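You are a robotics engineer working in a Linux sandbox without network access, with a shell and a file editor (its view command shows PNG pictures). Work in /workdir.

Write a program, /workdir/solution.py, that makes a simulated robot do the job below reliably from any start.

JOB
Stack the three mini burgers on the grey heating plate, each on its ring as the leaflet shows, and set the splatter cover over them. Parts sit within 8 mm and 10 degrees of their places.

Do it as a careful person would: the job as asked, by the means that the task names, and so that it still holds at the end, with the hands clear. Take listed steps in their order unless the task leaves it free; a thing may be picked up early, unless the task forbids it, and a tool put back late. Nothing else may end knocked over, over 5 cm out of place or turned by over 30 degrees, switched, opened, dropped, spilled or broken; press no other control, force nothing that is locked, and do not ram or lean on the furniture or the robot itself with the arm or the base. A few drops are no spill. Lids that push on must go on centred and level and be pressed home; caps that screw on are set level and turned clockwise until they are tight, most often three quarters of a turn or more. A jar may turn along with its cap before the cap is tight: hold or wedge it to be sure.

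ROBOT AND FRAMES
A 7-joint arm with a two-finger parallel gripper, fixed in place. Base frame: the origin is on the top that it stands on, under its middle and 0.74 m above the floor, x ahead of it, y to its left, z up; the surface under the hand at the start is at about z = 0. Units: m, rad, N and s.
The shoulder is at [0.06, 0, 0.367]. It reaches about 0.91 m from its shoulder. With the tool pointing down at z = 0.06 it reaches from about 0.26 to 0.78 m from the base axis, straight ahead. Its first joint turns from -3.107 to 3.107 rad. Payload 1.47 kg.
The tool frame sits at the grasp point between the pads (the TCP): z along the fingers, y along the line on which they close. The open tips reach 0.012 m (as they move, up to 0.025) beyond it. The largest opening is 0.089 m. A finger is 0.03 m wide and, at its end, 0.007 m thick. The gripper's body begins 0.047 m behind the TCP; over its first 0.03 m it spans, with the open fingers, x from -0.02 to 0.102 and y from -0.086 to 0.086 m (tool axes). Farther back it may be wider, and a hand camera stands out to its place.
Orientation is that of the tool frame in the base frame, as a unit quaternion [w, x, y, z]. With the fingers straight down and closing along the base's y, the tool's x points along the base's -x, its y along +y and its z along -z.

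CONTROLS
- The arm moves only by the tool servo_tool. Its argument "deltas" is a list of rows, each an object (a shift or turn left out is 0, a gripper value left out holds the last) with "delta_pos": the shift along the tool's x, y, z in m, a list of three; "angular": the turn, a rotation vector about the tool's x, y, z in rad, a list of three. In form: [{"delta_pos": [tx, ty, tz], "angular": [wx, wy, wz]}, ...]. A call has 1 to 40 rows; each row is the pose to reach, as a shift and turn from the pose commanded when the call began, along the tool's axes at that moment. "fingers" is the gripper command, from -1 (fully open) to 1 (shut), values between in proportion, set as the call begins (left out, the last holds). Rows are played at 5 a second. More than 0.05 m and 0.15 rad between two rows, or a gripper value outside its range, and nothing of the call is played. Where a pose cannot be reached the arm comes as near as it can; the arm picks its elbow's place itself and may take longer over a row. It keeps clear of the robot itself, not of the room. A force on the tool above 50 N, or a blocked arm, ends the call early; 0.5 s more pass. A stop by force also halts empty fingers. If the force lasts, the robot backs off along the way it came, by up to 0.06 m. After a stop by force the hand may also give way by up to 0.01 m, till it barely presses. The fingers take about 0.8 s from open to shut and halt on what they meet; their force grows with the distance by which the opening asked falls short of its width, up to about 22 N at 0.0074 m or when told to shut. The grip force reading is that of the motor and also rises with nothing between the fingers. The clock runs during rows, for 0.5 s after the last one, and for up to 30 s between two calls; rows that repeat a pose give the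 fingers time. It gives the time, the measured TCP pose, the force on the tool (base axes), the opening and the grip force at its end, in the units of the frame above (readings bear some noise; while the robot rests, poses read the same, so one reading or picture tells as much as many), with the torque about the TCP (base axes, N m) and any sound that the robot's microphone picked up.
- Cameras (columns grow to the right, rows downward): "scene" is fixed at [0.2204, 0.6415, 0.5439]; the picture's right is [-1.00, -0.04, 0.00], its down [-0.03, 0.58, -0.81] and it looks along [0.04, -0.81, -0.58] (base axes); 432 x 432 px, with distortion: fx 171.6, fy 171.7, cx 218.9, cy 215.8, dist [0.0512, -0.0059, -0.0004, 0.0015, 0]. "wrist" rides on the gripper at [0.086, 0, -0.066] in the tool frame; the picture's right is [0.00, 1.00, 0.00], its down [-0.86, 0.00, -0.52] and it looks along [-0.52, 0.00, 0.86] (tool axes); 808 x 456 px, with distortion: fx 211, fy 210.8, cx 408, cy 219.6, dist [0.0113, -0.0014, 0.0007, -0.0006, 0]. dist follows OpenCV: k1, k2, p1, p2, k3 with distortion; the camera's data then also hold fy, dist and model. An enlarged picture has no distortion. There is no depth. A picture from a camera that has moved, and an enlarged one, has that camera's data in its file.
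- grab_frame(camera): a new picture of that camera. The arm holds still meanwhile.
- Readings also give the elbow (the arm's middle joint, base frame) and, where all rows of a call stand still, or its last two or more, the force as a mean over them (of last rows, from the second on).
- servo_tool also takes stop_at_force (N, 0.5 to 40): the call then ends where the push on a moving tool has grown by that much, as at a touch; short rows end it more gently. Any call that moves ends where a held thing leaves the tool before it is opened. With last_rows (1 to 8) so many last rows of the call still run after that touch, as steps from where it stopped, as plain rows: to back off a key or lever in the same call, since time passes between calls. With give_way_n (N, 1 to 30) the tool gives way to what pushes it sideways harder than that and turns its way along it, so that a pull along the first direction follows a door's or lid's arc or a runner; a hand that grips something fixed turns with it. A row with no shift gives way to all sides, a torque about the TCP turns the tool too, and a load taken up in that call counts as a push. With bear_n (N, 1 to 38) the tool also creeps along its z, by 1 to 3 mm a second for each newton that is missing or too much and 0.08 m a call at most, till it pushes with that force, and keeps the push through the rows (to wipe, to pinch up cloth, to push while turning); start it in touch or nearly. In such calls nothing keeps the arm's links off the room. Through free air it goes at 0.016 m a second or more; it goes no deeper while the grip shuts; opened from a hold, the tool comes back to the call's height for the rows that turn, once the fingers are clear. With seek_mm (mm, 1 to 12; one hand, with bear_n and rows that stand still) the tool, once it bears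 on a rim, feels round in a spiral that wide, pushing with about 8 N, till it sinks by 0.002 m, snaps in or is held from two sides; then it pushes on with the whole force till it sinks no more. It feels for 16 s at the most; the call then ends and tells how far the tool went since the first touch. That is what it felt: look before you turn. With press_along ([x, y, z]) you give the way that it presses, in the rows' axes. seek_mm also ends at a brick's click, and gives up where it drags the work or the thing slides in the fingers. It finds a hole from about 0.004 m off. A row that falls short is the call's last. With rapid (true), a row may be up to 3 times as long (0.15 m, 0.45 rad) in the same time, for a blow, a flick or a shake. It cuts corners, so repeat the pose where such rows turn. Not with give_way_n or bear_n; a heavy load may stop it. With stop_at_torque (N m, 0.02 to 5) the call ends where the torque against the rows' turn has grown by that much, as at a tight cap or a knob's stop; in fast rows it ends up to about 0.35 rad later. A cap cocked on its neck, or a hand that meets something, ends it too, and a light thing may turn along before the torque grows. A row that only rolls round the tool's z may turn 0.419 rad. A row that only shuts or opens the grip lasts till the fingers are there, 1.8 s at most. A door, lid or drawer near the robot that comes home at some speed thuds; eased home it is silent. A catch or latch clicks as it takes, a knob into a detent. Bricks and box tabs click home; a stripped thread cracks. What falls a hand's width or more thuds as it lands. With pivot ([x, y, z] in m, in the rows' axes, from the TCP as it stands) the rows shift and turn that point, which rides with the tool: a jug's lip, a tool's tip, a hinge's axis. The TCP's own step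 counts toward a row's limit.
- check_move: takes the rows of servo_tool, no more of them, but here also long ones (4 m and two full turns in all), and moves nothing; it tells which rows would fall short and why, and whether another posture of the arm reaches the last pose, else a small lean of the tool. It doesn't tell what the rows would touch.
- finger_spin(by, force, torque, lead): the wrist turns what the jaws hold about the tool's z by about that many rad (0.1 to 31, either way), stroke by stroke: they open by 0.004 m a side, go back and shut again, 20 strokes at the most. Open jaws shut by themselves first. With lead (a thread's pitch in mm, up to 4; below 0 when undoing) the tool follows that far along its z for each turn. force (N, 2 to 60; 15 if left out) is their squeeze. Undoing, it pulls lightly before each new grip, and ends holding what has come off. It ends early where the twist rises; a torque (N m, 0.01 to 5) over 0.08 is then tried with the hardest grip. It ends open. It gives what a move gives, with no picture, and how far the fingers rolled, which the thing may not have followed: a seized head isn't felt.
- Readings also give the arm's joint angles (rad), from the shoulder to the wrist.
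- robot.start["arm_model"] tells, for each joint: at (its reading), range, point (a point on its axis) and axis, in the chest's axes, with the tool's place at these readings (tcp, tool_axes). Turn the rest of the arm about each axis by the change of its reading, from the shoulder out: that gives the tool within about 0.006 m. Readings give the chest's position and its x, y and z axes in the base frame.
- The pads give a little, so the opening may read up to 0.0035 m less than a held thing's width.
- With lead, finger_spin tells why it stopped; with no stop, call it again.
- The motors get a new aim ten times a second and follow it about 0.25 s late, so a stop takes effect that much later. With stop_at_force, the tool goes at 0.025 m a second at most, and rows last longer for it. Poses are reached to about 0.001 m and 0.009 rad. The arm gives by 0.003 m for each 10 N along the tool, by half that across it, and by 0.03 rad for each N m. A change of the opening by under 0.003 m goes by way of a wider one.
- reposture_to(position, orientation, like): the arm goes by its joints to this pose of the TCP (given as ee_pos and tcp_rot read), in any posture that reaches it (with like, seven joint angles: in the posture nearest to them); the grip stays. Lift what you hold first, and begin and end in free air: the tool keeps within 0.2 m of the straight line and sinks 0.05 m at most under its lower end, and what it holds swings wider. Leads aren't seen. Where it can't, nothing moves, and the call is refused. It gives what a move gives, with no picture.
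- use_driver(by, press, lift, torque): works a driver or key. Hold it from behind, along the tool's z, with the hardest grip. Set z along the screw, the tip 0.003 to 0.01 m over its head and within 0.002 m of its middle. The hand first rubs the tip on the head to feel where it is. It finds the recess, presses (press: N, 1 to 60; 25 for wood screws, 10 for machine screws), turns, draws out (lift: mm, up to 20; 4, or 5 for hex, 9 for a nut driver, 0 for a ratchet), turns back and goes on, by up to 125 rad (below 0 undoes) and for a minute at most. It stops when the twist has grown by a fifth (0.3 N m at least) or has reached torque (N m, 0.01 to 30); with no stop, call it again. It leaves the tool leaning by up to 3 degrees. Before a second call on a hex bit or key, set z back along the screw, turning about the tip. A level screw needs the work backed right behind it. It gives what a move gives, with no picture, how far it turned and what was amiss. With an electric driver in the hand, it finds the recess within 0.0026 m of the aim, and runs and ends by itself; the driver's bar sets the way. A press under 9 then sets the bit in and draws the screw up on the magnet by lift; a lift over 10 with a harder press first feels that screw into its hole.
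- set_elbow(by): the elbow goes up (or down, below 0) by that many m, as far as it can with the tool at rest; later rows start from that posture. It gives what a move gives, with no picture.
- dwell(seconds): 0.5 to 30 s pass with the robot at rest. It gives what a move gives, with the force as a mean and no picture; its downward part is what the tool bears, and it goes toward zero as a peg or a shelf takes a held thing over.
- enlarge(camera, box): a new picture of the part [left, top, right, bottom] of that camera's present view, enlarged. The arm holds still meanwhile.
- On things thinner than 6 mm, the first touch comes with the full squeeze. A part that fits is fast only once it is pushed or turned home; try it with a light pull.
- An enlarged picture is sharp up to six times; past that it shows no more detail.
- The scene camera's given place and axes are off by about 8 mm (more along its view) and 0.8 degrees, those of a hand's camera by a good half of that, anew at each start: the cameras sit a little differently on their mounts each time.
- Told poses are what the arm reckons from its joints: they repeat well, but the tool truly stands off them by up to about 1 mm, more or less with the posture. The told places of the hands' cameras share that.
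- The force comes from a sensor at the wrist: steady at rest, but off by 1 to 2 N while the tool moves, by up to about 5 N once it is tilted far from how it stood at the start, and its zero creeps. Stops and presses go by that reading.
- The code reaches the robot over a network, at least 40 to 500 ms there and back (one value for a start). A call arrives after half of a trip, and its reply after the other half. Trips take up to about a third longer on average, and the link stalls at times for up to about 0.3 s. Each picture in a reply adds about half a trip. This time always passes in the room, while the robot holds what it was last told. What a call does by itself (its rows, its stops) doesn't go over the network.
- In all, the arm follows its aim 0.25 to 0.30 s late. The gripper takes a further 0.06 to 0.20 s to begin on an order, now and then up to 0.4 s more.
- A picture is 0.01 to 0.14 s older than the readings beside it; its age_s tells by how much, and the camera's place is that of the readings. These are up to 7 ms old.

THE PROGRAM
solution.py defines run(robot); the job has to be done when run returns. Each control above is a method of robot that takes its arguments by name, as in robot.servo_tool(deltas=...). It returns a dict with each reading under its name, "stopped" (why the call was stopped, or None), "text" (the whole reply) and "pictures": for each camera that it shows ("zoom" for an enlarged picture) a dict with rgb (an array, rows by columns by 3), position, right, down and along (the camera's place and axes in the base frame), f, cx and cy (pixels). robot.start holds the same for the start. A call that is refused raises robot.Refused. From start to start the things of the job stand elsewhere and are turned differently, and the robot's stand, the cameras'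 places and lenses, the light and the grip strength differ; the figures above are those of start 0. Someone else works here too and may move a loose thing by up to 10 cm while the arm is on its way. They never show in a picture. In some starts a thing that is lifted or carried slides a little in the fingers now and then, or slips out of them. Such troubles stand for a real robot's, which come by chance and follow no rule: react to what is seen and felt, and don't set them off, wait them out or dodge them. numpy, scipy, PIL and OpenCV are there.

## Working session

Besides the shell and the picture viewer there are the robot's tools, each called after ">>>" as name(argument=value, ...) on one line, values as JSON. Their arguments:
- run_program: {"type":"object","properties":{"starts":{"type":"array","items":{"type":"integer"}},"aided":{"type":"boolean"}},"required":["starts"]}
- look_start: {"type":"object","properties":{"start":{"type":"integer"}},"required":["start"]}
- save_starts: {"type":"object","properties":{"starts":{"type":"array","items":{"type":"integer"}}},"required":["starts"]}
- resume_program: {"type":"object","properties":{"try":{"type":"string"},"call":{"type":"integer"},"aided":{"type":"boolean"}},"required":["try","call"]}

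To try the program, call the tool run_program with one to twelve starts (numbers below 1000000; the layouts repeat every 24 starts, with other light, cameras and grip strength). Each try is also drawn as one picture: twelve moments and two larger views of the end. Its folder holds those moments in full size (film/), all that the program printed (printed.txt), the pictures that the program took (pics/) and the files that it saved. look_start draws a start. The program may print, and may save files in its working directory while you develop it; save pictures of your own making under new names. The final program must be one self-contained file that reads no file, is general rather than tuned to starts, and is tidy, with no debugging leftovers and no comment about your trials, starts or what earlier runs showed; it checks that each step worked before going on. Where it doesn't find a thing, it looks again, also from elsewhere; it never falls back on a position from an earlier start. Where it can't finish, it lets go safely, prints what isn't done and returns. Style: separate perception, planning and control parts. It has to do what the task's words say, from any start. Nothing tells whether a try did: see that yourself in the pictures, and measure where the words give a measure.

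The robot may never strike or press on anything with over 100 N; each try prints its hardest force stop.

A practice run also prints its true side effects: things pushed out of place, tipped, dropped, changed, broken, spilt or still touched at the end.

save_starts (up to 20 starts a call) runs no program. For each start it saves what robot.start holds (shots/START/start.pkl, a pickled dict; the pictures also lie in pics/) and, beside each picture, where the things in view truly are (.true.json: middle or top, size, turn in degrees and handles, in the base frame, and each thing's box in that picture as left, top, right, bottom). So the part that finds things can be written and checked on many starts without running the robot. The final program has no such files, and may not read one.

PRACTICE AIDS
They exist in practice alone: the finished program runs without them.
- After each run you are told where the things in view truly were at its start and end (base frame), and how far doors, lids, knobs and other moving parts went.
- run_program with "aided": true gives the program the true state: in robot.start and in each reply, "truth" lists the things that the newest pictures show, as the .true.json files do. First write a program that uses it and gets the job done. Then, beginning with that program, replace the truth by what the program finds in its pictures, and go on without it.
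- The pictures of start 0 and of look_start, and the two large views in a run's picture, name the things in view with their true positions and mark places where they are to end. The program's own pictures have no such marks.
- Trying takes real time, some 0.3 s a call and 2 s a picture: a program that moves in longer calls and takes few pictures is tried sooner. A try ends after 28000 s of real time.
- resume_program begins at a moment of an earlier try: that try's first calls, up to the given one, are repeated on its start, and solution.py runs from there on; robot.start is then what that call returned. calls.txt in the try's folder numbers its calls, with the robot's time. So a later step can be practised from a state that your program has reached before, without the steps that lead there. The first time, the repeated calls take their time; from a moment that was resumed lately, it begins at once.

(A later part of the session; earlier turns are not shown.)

>>> run_program(starts=[384,385,387,388,389,390,391,392,393,394,395,396], aided=true)

```text
start 384: the program ran to its end; ended at 533 s after 383 calls; force stops 0; side effects: none; picture: runs/039_start384/film.png
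truly, at the start (base frame, m): heating plate middle [0.273, -0.2, 0.007], turned -90.0 degrees; mini bun base middle [0.201, 0.058, 0.018], turned -53.0 degrees; mini patty middle [0.234, -0.513, 0.016], turned -97.0 degrees; cheddar square middle [0.414, -0.608, 0.02], turned -90.0 degrees; tomato slice middle [0.435, -0.699, 0.005], turned -73.0 degrees; mini bun top middle [0.406, 0.161, 0.017], turned 80.0 degrees; mini bun base middle [0.524, 0.268, 0.008], turned 62.0 degrees; mini patty middle [0.558, -0.449, 0.006], turned 68.0 degrees; cheddar square middle [0.414, -0.52, 0.02], turned -90.0 degrees; mini patty middle [0.276, -0.401, 0.016], turned -161.0 degrees; mini bun top middle [0.433, 0.026, 0.012], turned 93.0 degrees; mini bun base middle [0.185, 0.306, 0.015], turned 153.0 degrees; chicken fillet middle [0.178, -0.3, 0.008], turned -145.0 degrees; onion ring middle [0.32, -0.683, 0.006], turned -179.0 degrees; cheddar square middle [0.414, -0.432, 0.02], turned -90.0 degrees; mini bun top middle [0.292, 0.02, 0.02], turned 167.0 degrees
truly, at the end (base frame, m): heating plate middle [0.273, -0.2, 0.007], turned -90.0 degrees; mini bun base middle [0.273, -0.115, 0.014], turned -174.0 degrees; mini patty middle [0.273, -0.114, 0.028], turned -52.0 degrees; cheddar square middle [0.273, -0.289, 0.051], turned -91.0 degrees; tomato slice middle [0.274, -0.113, 0.042], turned -132.0 degrees; mini bun top middle [0.274, -0.286, 0.065], turned 36.0 degrees; mini bun base middle [0.273, -0.286, 0.014], turned -11.0 degrees; mini patty middle [0.273, -0.201, 0.044], turned 98.0 degrees; cheddar square middle [0.274, -0.114, 0.036], turned -1.0 degrees; mini patty middle [0.272, -0.2, 0.028], turned -131.0 degrees; mini bun top middle [0.273, -0.2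, 0.062], turned 48.0 degrees; mini bun base middle [0.275, -0.201, 0.014], turned 121.0 degrees; chicken fillet middle [0.274, -0.29, 0.029], turned 157.0 degrees; cheddar square middle [0.274, -0.201, 0.036], turned -1.0 degrees; mini bun top middle [0.273, -0.114, 0.059], turned 105.0 degrees; splatter cover middle [0.275, -0.202, 0.057], turned -90.0 degrees
Trouble: the bun top is not where it was set down.
Done: the three burgers are stacked and covered.

start 385: the program ran to its end; ended at 611 s after 391 calls; force stops 0; side effects: none; picture: runs/039_start385/film.png
truly, at the start (base frame, m): heating plate middle [0.273, -0.2, 0.007], turned -90.0 degrees; mini bun base middle [0.311, 0.203, 0.018], turned 98.0 degrees; mini patty middle [0.59, -0.572, 0.006], turned -68.0 degrees; cheddar square middle [0.414, -0.608, 0.02], turned -90.0 degrees; tomato slice middle [0.301, -0.557, 0.015], turned -101.0 degrees; mini bun top middle [0.344, -0.001, 0.022], turned 135.0 degrees; mini bun base middle [0.475, 0.008, 0.008], turned -3.0 degrees; mini patty middle [0.245, -0.474, 0.016], turned -170.0 degrees; cheddar square middle [0.414, -0.52, 0.02], turned -90.0 degrees; mini patty middle [0.344, -0.738, 0.006], turned -101.0 degrees; mini bun top middle [0.44, 0.097, 0.012], turned -157.0 degrees; mini bun base middle [0.327, 0.336, 0.008], turned 24.0 degrees; chicken fillet middle [0.282, -0.197, 0.014], turned 6.0 degrees; onion ring middle [0.217, -0.391, 0.016], turned 173.0 degrees; cheddar square middle [0.414, -0.432, 0.02], turned -90.0 degrees; mini bun top middle [0.417, 0.197, 0.019], turned 22.0 degrees
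truly, at the end (base frame, m): heating plate middle [0.273, -0.2, 0.007], turned -90.0 degrees; mini bun base middle [0.272, -0.2, 0.014], turned 9.0 degrees; mini patty middle [0.273, -0.114, 0.028], turned -158.0 degrees; cheddar square middle [0.272, -0.286, 0.051], turned -88.0 degrees; mini bun top middle [0.274, -0.115, 0.059], turned 119.0 degrees; mini bun base middle [0.272, -0.115, 0.014], turned -4.0 degrees; mini patty middle [0.273, -0.201, 0.028], turned -110.0 degrees; cheddar square middle [0.274, -0.115, 0.036], turned 0.0 degrees; mini patty middle [0.272, -0.2, 0.044], turned -116.0 degrees; mini bun top middle [0.273, -0.201, 0.062], turned 159.0 degrees; mini bun base middle [0.273, -0.287, 0.014], turned -66.0 degrees; chicken fillet middle [0.273, -0.287, 0.029], turned -25.0 degrees; cheddar square middle [0.273, -0.202, 0.036], turned -89.0 degrees; mini bun top middle [0.273, -0.287, 0.065], turned -25.0 degrees; splatter cover middle [0.273, -0.201, 0.057], turned -90.0 degrees; leaflet middle [0.626, -0.267, 0.133], turned -86.0 degrees
Done: the three burgers are stacked and covered.

start 387: the program ran to its end; ended at 688 s after 420 calls; force stops 0; side effects: none; picture: runs/039_start387/film.png
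truly, at the start (base frame, m): heating plate middle [0.275, 0.061, 0.007], turned -94.0 degrees; mini bun base middle [0.234, 0.286, 0.018], turned -90.0 degrees; mini patty middle [0.442, -0.446, 0.006], turned 70.0 degrees; cheddar square middle [0.414, -0.358, 0.02], turned -90.0 degrees; tomato slice middle [0.531, -0.373, 0.005], turned 64.0 degrees; mini bun top middle [0.467, 0.299, 0.012], turned -132.0 degrees; mini bun base middle [0.557, 0.425, 0.008], turned -82.0 degrees; mini patty middle [0.061, -0.27, 0.006], turned -156.0 degrees; cheddar square middle [0.414, -0.27, 0.02], turned -90.0 degrees; mini patty middle [0.191, -0.182, 0.014], turned 128.0 degrees; mini bun top middle [0.266, 0.061, 0.018], turned -79.0 degrees; mini bun base middle [0.241, 0.572, 0.008], turned 127.0 degrees; chicken fillet middle [0.55, -0.166, 0.008], turned -124.0 degrees; onion ring middle [0.316, -0.299, 0.016], turned 39.0 degrees; cheddar square middle [0.414, -0.182, 0.02], turned -90.0 degrees; mini bun top middle [0.362, 0.585, 0.012], turned 21.0 degrees
truly, at the end (base frame, m): heating plate middle [0.275, 0.061, 0.007], turned -94.0 degrees; mini bun base middle [0.28, 0.146, 0.014], turned -108.0 degrees; mini patty middle [0.275, 0.062, 0.044], turned 142.0 degrees; mini bun top middle [0.275, 0.062, 0.062], turned 135.0 degrees; mini bun base middle [0.275, 0.061, 0.014], turned -57.0 degrees; cheddar square middle [0.281, 0.147, 0.036], turned -6.0 degrees; mini patty middle [0.276, 0.061, 0.028], turned -159.0 degrees; mini bun top middle [0.28, 0.148, 0.059], turned -81.0 degrees; mini bun base middle [0.27, -0.025, 0.014], turned 19.0 degrees; chicken fillet middle [0.271, -0.025, 0.029], turned -68.0 degrees; cheddar square middle [0.276, 0.061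, 0.036], turned -1.0 degrees; mini bun top middle [0.27, -0.023, 0.065], turned -134.0 degrees; splatter cover middle [0.275, 0.06, 0.057], turned -94.0 degrees; leaflet middle [0.645, 0.109, 0.133], turned -90.0 degrees; bun board middle [0.308, 0.37, 0.005], turned -90.0 degrees
Trouble: a finger met something at the patty.
Done: the three burgers are stacked and covered.

start 388: the program ran to its end; ended at 528 s after 378 calls; force stops 0; side effects: none; picture: runs/039_start388/film.png
truly, at the start (base frame, m): heating plate middle [0.289, -0.061, 0.007], turned -89.0 degrees; mini bun base middle [0.52, 0.214, 0.008], turned 59.0 degrees; mini patty middle [0.127, -0.238, 0.006], turned -171.0 degrees; cheddar square middle [0.414, -0.458, 0.02], turned -90.0 degrees; tomato slice middle [0.247, -0.501, 0.015], turned -96.0 degrees; mini bun top middle [0.428, 0.128, 0.012], turned -1.0 degrees; mini bun base middle [0.211, 0.452, 0.008], turned 77.0 degrees; mini patty middle [0.268, -0.042, 0.012], turned -62.0 degrees; cheddar square middle [0.414, -0.37, 0.02], turned -90.0 degrees; mini patty middle [0.353, -0.575, 0.006], turned 116.0 degrees; mini bun top middle [0.137, 0.298, 0.022], turned 133.0 degrees; mini bun base middle [0.351, 0.141, 0.008], turned -176.0 degrees; chicken fillet middle [0.491, -0.341, 0.008], turned -25.0 degrees; onion ring middle [0.208, -0.418, 0.016], turned -38.0 degrees; cheddar square middle [0.414, -0.282, 0.02], turned -90.0 degrees; mini bun top middle [0.295, 0.41, 0.02], turned 121.0 degrees
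truly, at the end (base frame, m): heating plate middle [0.289, -0.061, 0.007], turned -89.0 degrees; mini bun base middle [0.29, -0.062, 0.014], turned 1.0 degrees; mini patty middle [0.289, -0.062, 0.028], turned -95.0 degrees; cheddar square middle [0.292, -0.148, 0.051], turned 4.0 degrees; mini bun top middle [0.287, 0.025, 0.059], turned -29.0 degrees; mini bun base middle [0.292, -0.147, 0.014], turned -26.0 degrees; mini patty middle [0.287, 0.025, 0.028], turned -77.0 degrees; cheddar square middle [0.288, 0.024, 0.036], turned 2.0 degrees; mini patty middle [0.289, -0.061, 0.044], turned 147.0 degrees; mini bun top middle [0.291, -0.062, 0.062], turned 44.0 degrees; mini bun base middle [0.288, 0.025, 0.014], turned 140.0 degrees; chicken fillet middle [0.292, -0.148, 0.029], turned -39.0 degrees; cheddar square middle [0.29, -0.062, 0.036], turned 4.0 degrees; mini bun top middle [0.291, -0.148, 0.065], turned 19.0 degrees; splatter cover middle [0.291, -0.064, 0.057], turned 91.0 degrees; leaflet middle [0.656, -0.082, 0.133], turned -88.0 degrees
Done: the three burgers are stacked and covered.

start 389: the program ran to its end; ended at 574 s after 392 calls; force stops 0; side effects: none; picture: runs/039_start389/film.png
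truly, at the start (base frame, m): heating plate middle [0.276, -0.246, 0.007], turned -95.0 degrees; mini bun base middle [0.234, 0.028, 0.018], turned -13.0 degrees; mini patty middle [0.125, -0.608, 0.006], turned -173.0 degrees; cheddar square middle [0.414, -0.658, 0.02], turned -90.0 degrees; tomato slice middle [0.089, -0.514, 0.005], turned -165.0 degrees; mini bun top middle [0.3, -0.186, 0.018], turned 73.0 degrees; mini bun base middle [0.424, 0.219, 0.018], turned 163.0 degrees; mini patty middle [0.332, -0.572, 0.016], turned -123.0 degrees; cheddar square middle [0.414, -0.57, 0.02], turned -90.0 degrees; mini patty middle [0.318, -0.677, 0.016], turned -167.0 degrees; mini bun top middle [0.401, 0.076, 0.022], turned -99.0 degrees; mini bun base middle [0.473, -0.014, 0.008], turned 38.0 degrees; chicken fillet middle [0.244, -0.332, 0.016], turned -5.0 degrees; onion ring middle [0.519, -0.532, 0.006], turned -139.0 degrees; cheddar square middle [0.414, -0.482, 0.02], turned -90.0 degrees; mini bun top middle [0.346, 0.254, 0.018], turned 23.0 degrees
truly, at the end (base frame, m): heating plate middle [0.276, -0.246, 0.007], turned -95.0 degrees; mini bun base middle [0.283, -0.162, 0.014], turned -77.0 degrees; mini patty middle [0.282, -0.16, 0.028], turned -161.0 degrees; cheddar square middle [0.268, -0.332, 0.051], turned -4.0 degrees; tomato slice middle [0.284, -0.161, 0.042], turned -110.0 degrees; mini bun top middle [0.276, -0.247, 0.062], turned 8.0 degrees; mini bun base middle [0.269, -0.332, 0.014], turned 68.0 degrees; mini patty middle [0.275, -0.246, 0.028], turned -112.0 degrees; cheddar square middle [0.284, -0.161, 0.036], turned -4.0 degrees; mini patty middle [0.276, -0.247, 0.044], turned -172.0 degrees; mini bun top middle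 [0.284, -0.161, 0.059], turned -147.0 degrees; mini bun base middle [0.277, -0.247, 0.014], turned -58.0 degrees; chicken fillet middle [0.268, -0.332, 0.029], turned -70.0 degrees; cheddar square middle [0.276, -0.246, 0.036], turned -93.0 degrees; mini bun top middle [0.269, -0.332, 0.065], turned -98.0 degrees; splatter cover middle [0.276, -0.246, 0.057], turned -94.0 degrees
Done: the three burgers are stacked and covered.

start 390: the program ran to its end; ended at 797 s after 420 calls; force stops 0; side effects: none; picture: runs/039_start390/film.png
truly, at the start (base frame, m): heating plate middle [0.254, -0.143, 0.007], turned -93.0 degrees; mini bun base middle [0.276, -0.228, 0.016], turned 15.0 degrees; mini patty middle [0.32, -0.693, 0.006], turned 75.0 degrees; cheddar square middle [0.414, -0.558, 0.02], turned -90.0 degrees; tomato slice middle [0.231, -0.586, 0.015], turned 87.0 degrees; mini bun top middle [0.222, 0.078, 0.021], turned 25.0 degrees; mini bun base middle [0.421, 0.128, 0.008], turned 138.0 degrees; mini patty middle [0.501, -0.44, 0.006], turned 166.0 degrees; cheddar square middle [0.414, -0.47, 0.02], turned -90.0 degrees; mini patty middle [0.199, -0.344, 0.016], turned 65.0 degrees; mini bun top middle [0.271, -0.049, 0.018], turned -93.0 degrees; mini bun base middle [0.236, 0.232, 0.018], turned 150.0 degrees; chicken fillet middle [0.563, -0.346, 0.008], turned -168.0 degrees; onion ring middle [0.193, -0.461, 0.015], turned 31.0 degrees; cheddar square middle [0.414, -0.382, 0.02], turned -90.0 degrees; mini bun top middle [0.327, 0.283, 0.022], turned 170.0 degrees
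truly, at the end (base frame, m): heating plate middle [0.254, -0.143, 0.007], turned -93.0 degrees; mini bun base middle [0.251, -0.229, 0.014], turned -33.0 degrees; mini patty middle [0.256, -0.143, 0.044], turned 13.0 degrees; cheddar square middle [0.251, -0.23, 0.051], turned -94.0 degrees; mini bun top middle [0.259, -0.057, 0.059], turned -37.0 degrees; mini bun base middle [0.262, -0.058, 0.014], turned 91.0 degrees; mini patty middle [0.261, -0.057, 0.028], turned -166.0 degrees; mini patty middle [0.255, -0.143, 0.028], turned 107.0 degrees; mini bun top middle [0.251, -0.228, 0.065], turned 115.0 degrees; mini bun base middle [0.256, -0.143, 0.014], turned 42.0 degrees; chicken fillet middle [0.252, -0.229, 0.029], turned -158.0 degrees; onion ring middle [0.252, -0.229, 0.043], turned -33.0 degrees; cheddar square middle [0.257, -0.143, 0.036], turned -2.0 degrees; mini bun top middle [0.255, -0.143, 0.062], turned 78.0 degrees; splatter cover middle [0.254, -0.145, 0.057], turned -93.0 degrees; leaflet middle [0.615, -0.063, 0.133], turned -98.0 degrees
Trouble: the chicken fillet is not in the hand.
Trouble: the bun top is not in the hand.
Done: the three burgers are stacked and covered.

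start 391: the program ran to its end; ended at 527 s after 368 calls; force stops 0; side effects: none; picture: runs/039_start391/film.png
truly, at the start (base frame, m): heating plate middle [0.328, 0.113, 0.007], turned 146.0 degrees; mini bun base middle [0.306, 0.254, 0.008], turned 30.0 degrees; mini patty middle [0.681, -0.298, 0.006], turned -67.0 degrees; cheddar square middle [0.687, -0.102, 0.02], turned -45.0 degrees; tomato slice middle [0.752, 0.017, 0.005], turned -56.0 degrees; mini bun top middle [0.297, 0.417, 0.012], turned 134.0 degrees; mini bun base middle [0.028, 0.313, 0.018], turned -44.0 degrees; mini patty middle [0.569, -0.276, 0.016], turned -48.0 degrees; cheddar square middle [0.625, -0.039, 0.02], turned -45.0 degrees; mini patty middle [0.276, -0.009, 0.006], turned 8.0 degrees; mini bun top middle [0.29, 0.151, 0.018], turned 135.0 degrees; mini bun base middle [-0.042, 0.465, 0.008], turned 36.0 degrees; chicken fillet middle [0.391, -0.07, 0.015], turned 148.0 degrees; onion ring middle [0.601, -0.191, 0.016], turned 38.0 degrees; cheddar square middle [0.563, 0.023, 0.02], turned -45.0 degrees; mini bun top middle [0.19, 0.464, 0.012], turned -139.0 degrees
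truly, at the end (base frame, m): heating plate middle [0.328, 0.113, 0.007], turned 146.0 degrees; mini bun base middle [0.257, 0.162, 0.014], turned 26.0 degrees; mini patty middle [0.328, 0.112, 0.044], turned -10.0 degrees; cheddar square middle [0.258, 0.163, 0.051], turned 57.0 degrees; mini bun top middle [0.258, 0.162, 0.065], turned 175.0 degrees; mini bun base middle [0.329, 0.114, 0.014], turned -123.0 degrees; mini patty middle [0.399, 0.065, 0.028], turned -23.0 degrees; cheddar square middle [0.329, 0.114, 0.036], turned 55.0 degrees; mini patty middle [0.329, 0.113, 0.028], turned 49.0 degrees; mini bun top middle [0.4, 0.065, 0.059], turned 146.0 degrees; chicken fillet middle [0.257, 0.163, 0.029], turned -130.0 degrees; onion ring middle [0.256, 0.161, 0.043], turned 94.0 degrees; cheddar square middle [0.4, 0.065, 0.036], turned 55.0 degrees; mini bun top middle [0.327, 0.114, 0.062], turned 153.0 degrees; splatter cover middle [0.327, 0.111, 0.057], turned 146.0 degrees; leaflet middle [0.577, 0.366, 0.133], turned -45.0 degrees
Done: the three burgers are stacked and covered.

start 392: the program ran to its end; ended at 539 s after 384 calls; force stops 0; side effects: none; picture: runs/039_start392/film.png
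truly, at the start (base frame, m): heating plate middle [0.311, -0.204, 0.007], turned -89.0 degrees; mini bun base middle [0.264, 0.004, 0.018], turned 175.0 degrees; mini patty middle [0.216, -0.67, 0.012], turned 71.0 degrees; cheddar square middle [0.414, -0.608, 0.02], turned -90.0 degrees; tomato slice middle [0.528, -0.509, 0.005], turned 67.0 degrees; mini bun top middle [0.317, -0.219, 0.018], turned 144.0 degrees; mini bun base middle [0.55, 0.218, 0.008], turned -104.0 degrees; mini patty middle [0.178, -0.514, 0.012], turned 117.0 degrees; cheddar square middle [0.414, -0.52, 0.02], turned -90.0 degrees; mini patty middle [0.173, -0.277, 0.006], turned -34.0 degrees; mini bun top middle [0.432, 0.126, 0.012], turned -47.0 degrees; mini bun base middle [0.222, 0.137, 0.018], turned -174.0 degrees; chicken fillet middle [0.487, -0.708, 0.008], turned -168.0 degrees; onion ring middle [0.321, -0.556, 0.016], turned 47.0 degrees; cheddar square middle [0.414, -0.432, 0.02], turned -90.0 degrees; mini bun top middle [0.261, 0.257, 0.022], turned -69.0 degrees
truly, at the end (base frame, m): heating plate middle [0.311, -0.204, 0.007], turned -89.0 degrees; mini bun base middle [0.31, -0.119, 0.014], turned 132.0 degrees; mini patty middle [0.31, -0.203, 0.044], turned 131.0 degrees; cheddar square middle [0.312, -0.291, 0.051], turned -89.0 degrees; tomato slice middle [0.31, -0.118, 0.042], turned 82.0 degrees; mini bun top middle [0.313, -0.289, 0.065], turned 144.0 degrees; mini bun base middle [0.312, -0.289, 0.014], turned -178.0 degrees; mini patty middle [0.31, -0.118, 0.028], turned 104.0 degrees; cheddar square middle [0.31, -0.117, 0.036], turned 0.0 degrees; mini patty middle [0.312, -0.203, 0.028], turned -17.0 degrees; mini bun top middle [0.309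, -0.117, 0.059], turned -92.0 degrees; mini bun base middle [0.312, -0.204, 0.014], turned 53.0 degrees; chicken fillet middle [0.312, -0.289, 0.029], turned -153.0 degrees; cheddar square middle [0.312, -0.204, 0.036], turned 1.0 degrees; mini bun top middle [0.311, -0.203, 0.062], turned -177.0 degrees; splatter cover middle [0.31, -0.205, 0.057], turned 91.0 degrees
Done: the three burgers are stacked and covered.

start 393: the program ran to its end; ended at 551 s after 374 calls; force stops 0; side effects: none; picture: runs/039_start393/film.png
truly, at the start (base frame, m): heating plate middle [0.291, -0.2, 0.007], turned -86.0 degrees; mini bun base middle [0.262, 0.097, 0.018], turned 89.0 degrees; mini patty middle [0.248, -0.521, 0.016], turned 134.0 degrees; cheddar square middle [0.414, -0.608, 0.02], turned -90.0 degrees; tomato slice middle [0.184, -0.644, 0.011], turned -177.0 degrees; mini bun top middle [0.297, -0.107, 0.018], turned 45.0 degrees; mini bun base middle [0.466, 0.016, 0.008], turned 1.0 degrees; mini patty middle [0.115, -0.166, 0.006], turned -32.0 degrees; cheddar square middle [0.414, -0.52, 0.02], turned -90.0 degrees; mini patty middle [0.09, -0.47, 0.006], turned 154.0 degrees; mini bun top middle [0.453, 0.128, 0.012], turned -105.0 degrees; mini bun base middle [0.205, 0.281, 0.018], turned -147.0 degrees; chicken fillet middle [0.278, -0.661, 0.016], turned -131.0 degrees; onion ring middle [0.537, -0.605, 0.006], turned -20.0 degrees; cheddar square middle [0.414, -0.432, 0.02], turned -90.0 degrees; mini bun top middle [0.297, 0.196, 0.022], turned -62.0 degrees
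truly, at the end (base frame, m): heating plate middle [0.291, -0.2, 0.007], turned -86.0 degrees; mini bun base middle [0.285, -0.114, 0.014], turned -13.0 degrees; mini patty middle [0.29, -0.199, 0.028], turned 168.0 degrees; cheddar square middle [0.296, -0.286, 0.051], turned -84.0 degrees; tomato slice middle [0.286, -0.114, 0.042], turned 159.0 degrees; mini bun top middle [0.286, -0.114, 0.059], turned 124.0 degrees; mini bun base middle [0.29, -0.198, 0.014], turned -72.0 degrees; mini patty middle [0.285, -0.114, 0.028], turned -28.0 degrees; cheddar square middle [0.285, -0.114, 0.036], turned 3.0 degrees; mini patty middle [0.291, -0.198, 0.044], turned 172.0 degrees; mini bun top middle [0.291, -0.2, 0.062], turned -177.0 degrees; mini bun base middle [0.296, -0.285, 0.014], turned 111.0 degrees; chicken fillet middle [0.294, -0.284, 0.029], turned -93.0 degrees; cheddar square middle [0.291, -0.2, 0.036], turned 4.0 degrees; mini bun top middle [0.296, -0.285, 0.065], turned -163.0 degrees; splatter cover middle [0.29, -0.2, 0.057], turned -87.0 degrees
Done: the three burgers are stacked and covered.

start 394: the program ran to its end; ended at 693 s after 420 calls; force stops 0; side effects: none; picture: runs/039_start394/film.png
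truly, at the start (base frame, m): heating plate middle [0.292, -0.255, 0.007], turned -90.0 degrees; mini bun base middle [0.503, -0.022, 0.008], turned 179.0 degrees; mini patty middle [0.252, -0.748, 0.014], turned -171.0 degrees; cheddar square middle [0.432, -0.68, 0.02], turned -86.0 degrees; tomato slice middle [0.529, -0.461, 0.005], turned 175.0 degrees; mini bun top middle [0.24, 0.002, 0.022], turned 22.0 degrees; mini bun base middle [0.343, -0.002, 0.018], turned 171.0 degrees; mini patty middle [0.186, -0.49, 0.012], turned 168.0 degrees; cheddar square middle [0.426, -0.592, 0.02], turned -86.0 degrees; mini patty middle [0.292, -0.144, 0.013], turned 180.0 degrees; mini bun top middle [0.402, 0.122, 0.019], turned -157.0 degrees; mini bun base middle [0.277, 0.28, 0.008], turned 99.0 degrees; chicken fillet middle [0.138, -0.293, 0.008], turned 117.0 degrees; onion ring middle [0.079, -0.614, 0.006], turned 72.0 degrees; cheddar square middle [0.42, -0.505, 0.02], turned -86.0 degrees; mini bun top middle [0.38, 0.21, 0.022], turned 17.0 degrees
truly, at the end (base frame, m): heating plate middle [0.292, -0.256, 0.007], turned -90.0 degrees; mini patty middle [0.292, -0.255, 0.044], turned -140.0 degrees; cheddar square middle [0.291, -0.341, 0.051], turned -90.0 degrees; tomato slice middle [0.293, -0.17, 0.042], turned -122.0 degrees; mini bun top middle [0.293, -0.17, 0.059], turned 5.0 degrees; mini bun base middle [0.292, -0.17, 0.014], turned 140.0 degrees; mini patty middle [0.292, -0.169, 0.028], turned 154.0 degrees; cheddar square middle [0.293, -0.17, 0.036], turned -1.0 degrees; mini patty middle [0.292, -0.257, 0.028], turned -133.0 degrees; mini bun top middle [0.291, -0.255, 0.062], turned -172.0 degrees; mini bun base middle [0.293,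 -0.342, 0.014], turned 9.0 degrees; chicken fillet middle [0.293, -0.342, 0.029], turned 132.0 degrees; cheddar square middle [0.293, -0.257, 0.036], turned -89.0 degrees; mini bun top middle [0.292, -0.342, 0.065], turned -59.0 degrees; splatter cover middle [0.292, -0.256, 0.057], turned -90.0 degrees; leaflet middle [0.673, -0.263, 0.133], turned -90.0 degrees
Trouble: the tomato slice is not in the hand.
Trouble: nothing can be cleared away without a new look at the table.
Done: the three burgers are stacked and covered.

start 395: the program ran to its end; ended at 699 s after 432 calls; force stops 0; side effects: none; picture: runs/039_start395/film.png
truly, at the start (base frame, m): heating plate middle [0.291, 0.065, 0.007], turned -43.0 degrees; mini bun base middle [0.165, 0.224, 0.018], turned 130.0 degrees; mini patty middle [0.339, -0.009, 0.012], turned 44.0 degrees; cheddar square middle [0.687, -0.102, 0.02], turned -45.0 degrees; tomato slice middle [0.783, 0.01, 0.005], turned 85.0 degrees; mini bun top middle [0.286, 0.354, 0.012], turned 9.0 degrees; mini bun base middle [0.005, 0.249, 0.018], turned 5.0 degrees; mini patty middle [0.676, -0.261, 0.006], turned -104.0 degrees; cheddar square middle [0.625, -0.039, 0.02], turned -45.0 degrees; mini patty middle [0.282, 0.068, 0.012], turned -61.0 degrees; mini bun top middle [0.07, 0.569, 0.012], turned -154.0 degrees; mini bun base middle [-0.046, 0.46, 0.008], turned -4.0 degrees; chicken fillet middle [0.287, -0.112, 0.008], turned 54.0 degrees; onion ring middle [0.45, -0.298, 0.006], turned 112.0 degrees; cheddar square middle [0.563, 0.023, 0.02], turned -45.0 degrees; mini bun top middle [0.214, 0.434, 0.012], turned 110.0 degrees
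truly, at the end (base frame, m): heating plate middle [0.291, 0.065, 0.007], turned -43.0 degrees; mini bun base middle [0.23, 0.123, 0.014], turned 73.0 degrees; mini patty middle [0.228, 0.123, 0.028], turned 17.0 degrees; cheddar square middle [0.354, 0.006, 0.051], turned 48.0 degrees; mini bun top middle [0.229, 0.123, 0.059], turned -61.0 degrees; mini bun base middle [0.292, 0.065, 0.014], turned -51.0 degrees; mini patty middle [0.291, 0.065, 0.044], turned -117.0 degrees; cheddar square middle [0.229, 0.124, 0.036], turned 47.0 degrees; mini patty middle [0.291, 0.065, 0.028], turned -88.0 degrees; mini bun top middle [0.354, 0.006, 0.065], turned 118.0 degrees; mini bun base middle [0.355, 0.006, 0.014], turned -91.0 degrees; chicken fillet middle [0.353, 0.006, 0.029], turned 86.0 degrees; onion ring middle [0.353, 0.006, 0.043], turned 130.0 degrees; cheddar square middle [0.291, 0.066, 0.036], turned 47.0 degrees; mini bun top middle [0.293, 0.064, 0.062], turned 64.0 degrees; splatter cover middle [0.289, 0.064, 0.057], turned -43.0 degrees
Trouble: a finger met something at the bun base.
Done: the three burgers are stacked and covered.

start 396: the program ran to its end; ended at 546 s after 396 calls; force stops 0; side effects: none; picture: runs/039_start396/film.png
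truly, at the start (base frame, m): heating plate middle [0.293, -0.212, 0.007], turned -92.0 degrees; mini bun base middle [0.283, -0.144, 0.014], turned -130.0 degrees; mini patty middle [0.115, -0.598, 0.006], turned -174.0 degrees; cheddar square middle [0.414, -0.608, 0.02], turned -90.0 degrees; tomato slice middle [0.393, -0.736, 0.005], turned 73.0 degrees; mini bun top middle [0.383, 0.163, 0.022], turned -123.0 degrees; mini bun base middle [0.325, 0.305, 0.008], turned 47.0 degrees; mini patty middle [0.063, -0.415, 0.006], turned 4.0 degrees; cheddar square middle [0.414, -0.52, 0.02], turned -90.0 degrees; mini patty middle [0.176, -0.333, 0.006], turned 76.0 degrees; mini bun top middle [0.454, 0.044, 0.012], turned -144.0 degrees; mini bun base middle [0.268, 0.018, 0.018], turned -149.0 degrees; chicken fillet middle [0.266, -0.325, 0.016], turned -170.0 degrees; onion ring middle [0.533, -0.654, 0.006], turned -146.0 degrees; cheddar square middle [0.414, -0.432, 0.02], turned -90.0 degrees; mini bun top middle [0.489, 0.251, 0.012], turned -103.0 degrees
truly, at the end (base frame, m): heating plate middle [0.293, -0.213, 0.007], turned -92.0 degrees; mini bun base middle [0.296, -0.126, 0.014], turned -132.0 degrees; mini patty middle [0.292, -0.212, 0.044], turned -131.0 degrees; cheddar square middle [0.289, -0.298, 0.051], turned -89.0 degrees; tomato slice middle [0.296, -0.127, 0.042], turned -169.0 degrees; mini bun top middle [0.292, -0.213, 0.062], turned 174.0 degrees; mini patty middle [0.295, -0.126, 0.028], turned 63.0 degrees; cheddar square middle [0.294, -0.127, 0.036], turned -4.0 degrees; mini patty middle [0.292, -0.212, 0.028], turned 75.0 degrees; mini bun top middle [0.295, -0.127, 0.059], turned -175.0 degrees; mini bun base middle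 [0.293, -0.213, 0.014], turned 162.0 degrees; chicken fillet middle [0.291, -0.3, 0.029], turned 129.0 degrees; cheddar square middle [0.29, -0.213, 0.036], turned -4.0 degrees; mini bun top middle [0.29, -0.299, 0.065], turned 178.0 degrees; splatter cover middle [0.294, -0.215, 0.057], turned -92.0 degrees; leaflet middle [0.637, -0.271, 0.133], turned -96.0 degrees
Done: the three burgers are stacked and covered.
```

```bash
cd /workdir && for r in 384 387 395; do echo == $r; grep -B7 -A5 "PRINT Trouble" runs/039_start$r/dev.txt | cut -c1-190; done; grep -n "chicken" runs/039_start384/dev.txt | cut -c1-170
```

```text
== 384
 472.4 grip twist -0.68 lean -0.00 in hand [ 0.   0.  24.1]
 481.6 squeeze 0.0520 0.0528 0.8
 482.3 #342 STOP servo_tool stopped in row 1: the held thing left the tool; the commanded pose is now the measured one None [-0.8, -0.3, -0.3]
 491.3 #349 held [-1.  -0.  23.7] w 0.0528 g 1.2 at [ 0.2746 -0.2861  0.1156] tilt 3 ERR [ 0.6 -0.1  0.6] true tilt 2 sup 0.97 sight 0.48
 491.3 place False cheddar square [0.3 0.1] turn 0.010 sup 0.98 sight 0.67
 497.0 let go twist -0.12 [-0.96  0.24  0.03  2.7   0.03  0.14  0.09] [-0.5, -0.2, -0.1]
 498.0 #354 find bun top 1 False at [ 0.2739 -0.2858  0.0647] tilt 0 ERR [-0.1  0.2 -0.3] true tilt 0 sups [0.88, 0.41]
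 498.0 PRINT Trouble: the bun top is not where it was set down.
 498.0 MOVE bun top [ 0.274 -0.286  0.053] -> [ 0.2738 -0.2862  0.053 ]
 499.7 #356 find bun top 1 True at [ 0.2744 -0.2855  0.0649] tilt 0 ERR [ 0.4  0.5 -0.1] true tilt 0 sup 0.64 sight 1.00
 502.6 #359 find bun top 1 True at [ 0.2747 -0.287   0.0649] tilt 0 ERR [ 0.7 -1.  -0.1] true tilt 0 sup 0.48 sight 1.00
 502.6 #359 find bun top 2 True at [ 0.2744 -0.2862  0.0651] tilt 0 ERR [ 0.4 -0.2  0.1] true tilt 0 sup 0.59 sight 1.00
 502.6 grip twist -0.11 lean 0.00 in hand [ 0.  -0.  24.1]
== 387
 265.2 MOVE patty [ 0.06  -0.271  0.   ] -> [0.2804 0.1471 0.022 ]
 270.1 #157 find patty 1 True at [ 0.0602 -0.2712  0.0061] tilt 0 ERR [-0.8 -1.2  0.1] true tilt 0 sup 0.95 sight 1.00
 273.6 #160 find patty 1 True at [ 0.0604 -0.2718  0.0061] tilt 0 ERR [-0.6 -1.8  0.1] true tilt 0 sup 0.94 sight 1.00
 273.6 #160 find patty 2 True at [ 0.0603 -0.2715  0.0061] tilt 0 ERR [-0.7 -1.5  0.1] true tilt 0 sup 0.91 sight 1.00
 273.6 grip twist -0.00 lean -0.00 in hand [-0.   0.  24.1]
 278.1 #162 STOP servo_tool stopped in row 11: the force on the tool changed by as much as was asked; the commanded pose now lies on the row's line, as far along as the tool got None [-0.4, 
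 279.0 short 0.0061
 280.1 PRINT Trouble: a finger met something at the patty.
 309.4 SURVEY 10 plate at [0.2752 0.0615 0.0065] tilt 0 ERR [ 0.2  0.5 -0.5] true tilt 0 yawerr 0.6 mount [ 0.001   0.0007 -0.0047] [0.0003 0.0055 0.0048]
 309.4 MOVE patty [ 0.109 -0.242 -0.   ] -> [0.2803 0.1473 0.022 ]
 323.7 #188 find patty 1 True at [ 0.1089 -0.243   0.0061] tilt 0 ERR [-0.1 -1.   0.1] true tilt 0 sup 0.92 sight 1.00
 327.4 #191 find patty 1 True at [ 0.1092 -0.2439  0.0062] tilt 0 ERR [ 0.2 -1.9  0.2] true tilt 0 sup 0.89 sight 1.00
 327.4 #191 find patty 2 True at [ 0.1091 -0.2436  0.0061] tilt 0 ERR [ 0.1 -1.6  0.1] true tilt 0 sup 0.90 sight 1.00
== 395
 138.2 MOVE bun base [0.006 0.249 0.01 ] -> [0.2916 0.0646 0.006 ]
 143.2 #83 find bun base 1 True at [0.0051 0.2488 0.0178] tilt 0 ERR [ 0.1 -0.2 -0.2] true tilt 0 sup 1.00 sight 1.00
 146.8 #86 find bun base 1 True at [0.0047 0.2486 0.0177] tilt 0 ERR [-0.3 -0.4 -0.3] true tilt 0 sup 1.00 sight 1.00
 146.8 #86 find bun base 2 True at [0.0048 0.2485 0.0175] tilt 0 ERR [-0.2 -0.5 -0.5] true tilt 0 sup 1.00 sight 1.00
 146.8 grip twist -0.22 lean -0.15 in hand [ 0.7  0.  26.4]
 151.3 #88 STOP servo_tool stopped in row 10: the force on the tool changed by as much as was asked; the commanded pose now lies on the row's line, as far along as the tool got None [-0.1, 0
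 152.4 short 0.0099
 153.6 PRINT Trouble: a finger met something at the bun base.
 183.2 SURVEY 14 plate at [0.2913 0.0647 0.0065] tilt 0 ERR [ 0.3 -0.3 -0.5] true tilt 0 yawerr 0.2 mount [-0.0034  0.0041  0.0012] [ 0.004 -0.001  0.004]
 183.2 MOVE bun base [0.064 0.263 0.01 ] -> [0.2913 0.0647 0.006 ]
 196.1 #112 find bun base 1 True at [0.0629 0.2632 0.0178] tilt 0 ERR [-0.1  0.2 -0.2] true tilt 0 sup 1.00 sight 1.00
 199.9 #115 find bun base 1 True at [0.0627 0.2633 0.0177] tilt 0 ERR [-0.3  0.3 -0.3] true tilt 0 sup 1.00 sight 1.00
 199.9 #115 find bun base 2 True at [0.0628 0.2631 0.0175] tilt 0 ERR [-0.2  0.1 -0.5] true tilt 0 sup 1.00 sight 1.00
37: 145.7 MOVE chicken fillet [ 0.18 -0.3  -0.  ] -> [ 0.2738 -0.2862  0.022 ]
38: 148.4 #101 find chicken fillet 1 True at [ 0.1798 -0.3005  0.0075] tilt 0 ERR [ 1.8 -0.5 -0.5] true tilt 0 sup 0.88 sight 1.00
39: 151.1 #104 find chicken fillet 1 True at [ 0.1806 -0.2999  0.0075] tilt 0 ERR [ 2.6  0.1 -0.5] true tilt 0 sup 0.88 sight 1.00
40: 151.1 #104 find chicken fillet 2 True at [ 0.1799 -0.3002  0.0073] tilt 0 ERR [ 1.9 -0.2 -0.7] true tilt 0 sup 0.87 sight 1.00
46: 167.7 #116 find chicken fillet 1 True at [ 0.2749 -0.2912  0.0294] tilt 0 ERR [ 0.9 -1.2 -0.6] true tilt 0 sup 1.00 sight 1.00
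47: 170.2 MOVE chicken fillet [ 0.275 -0.291  0.022] -> [ 0.2738 -0.2862  0.022 ]
48: 172.0 #120 find chicken fillet 1 True at [ 0.2732 -0.2911  0.0294] tilt 0 ERR [-0.8 -1.1 -0.6] true tilt 0 sup 0.98 sight 1.00
49: 174.7 #123 find chicken fillet 1 True at [ 0.2752 -0.2912  0.0294] tilt 0 ERR [ 1.2 -1.2 -0.6] true tilt 0 sup 0.98 sight 1.00
50: 174.7 #123 find chicken fillet 2 True at [ 0.2742 -0.2907  0.0291] tilt 0 ERR [ 0.2 -0.7 -0.9] true tilt 0 sup 0.71 sight 1.00
52: 174.7 adopted chicken fillet
93: 274.2 place False chicken fillet [ 0.6 -0. ] turn 0.000 sup 1.00 sight 0.62
```

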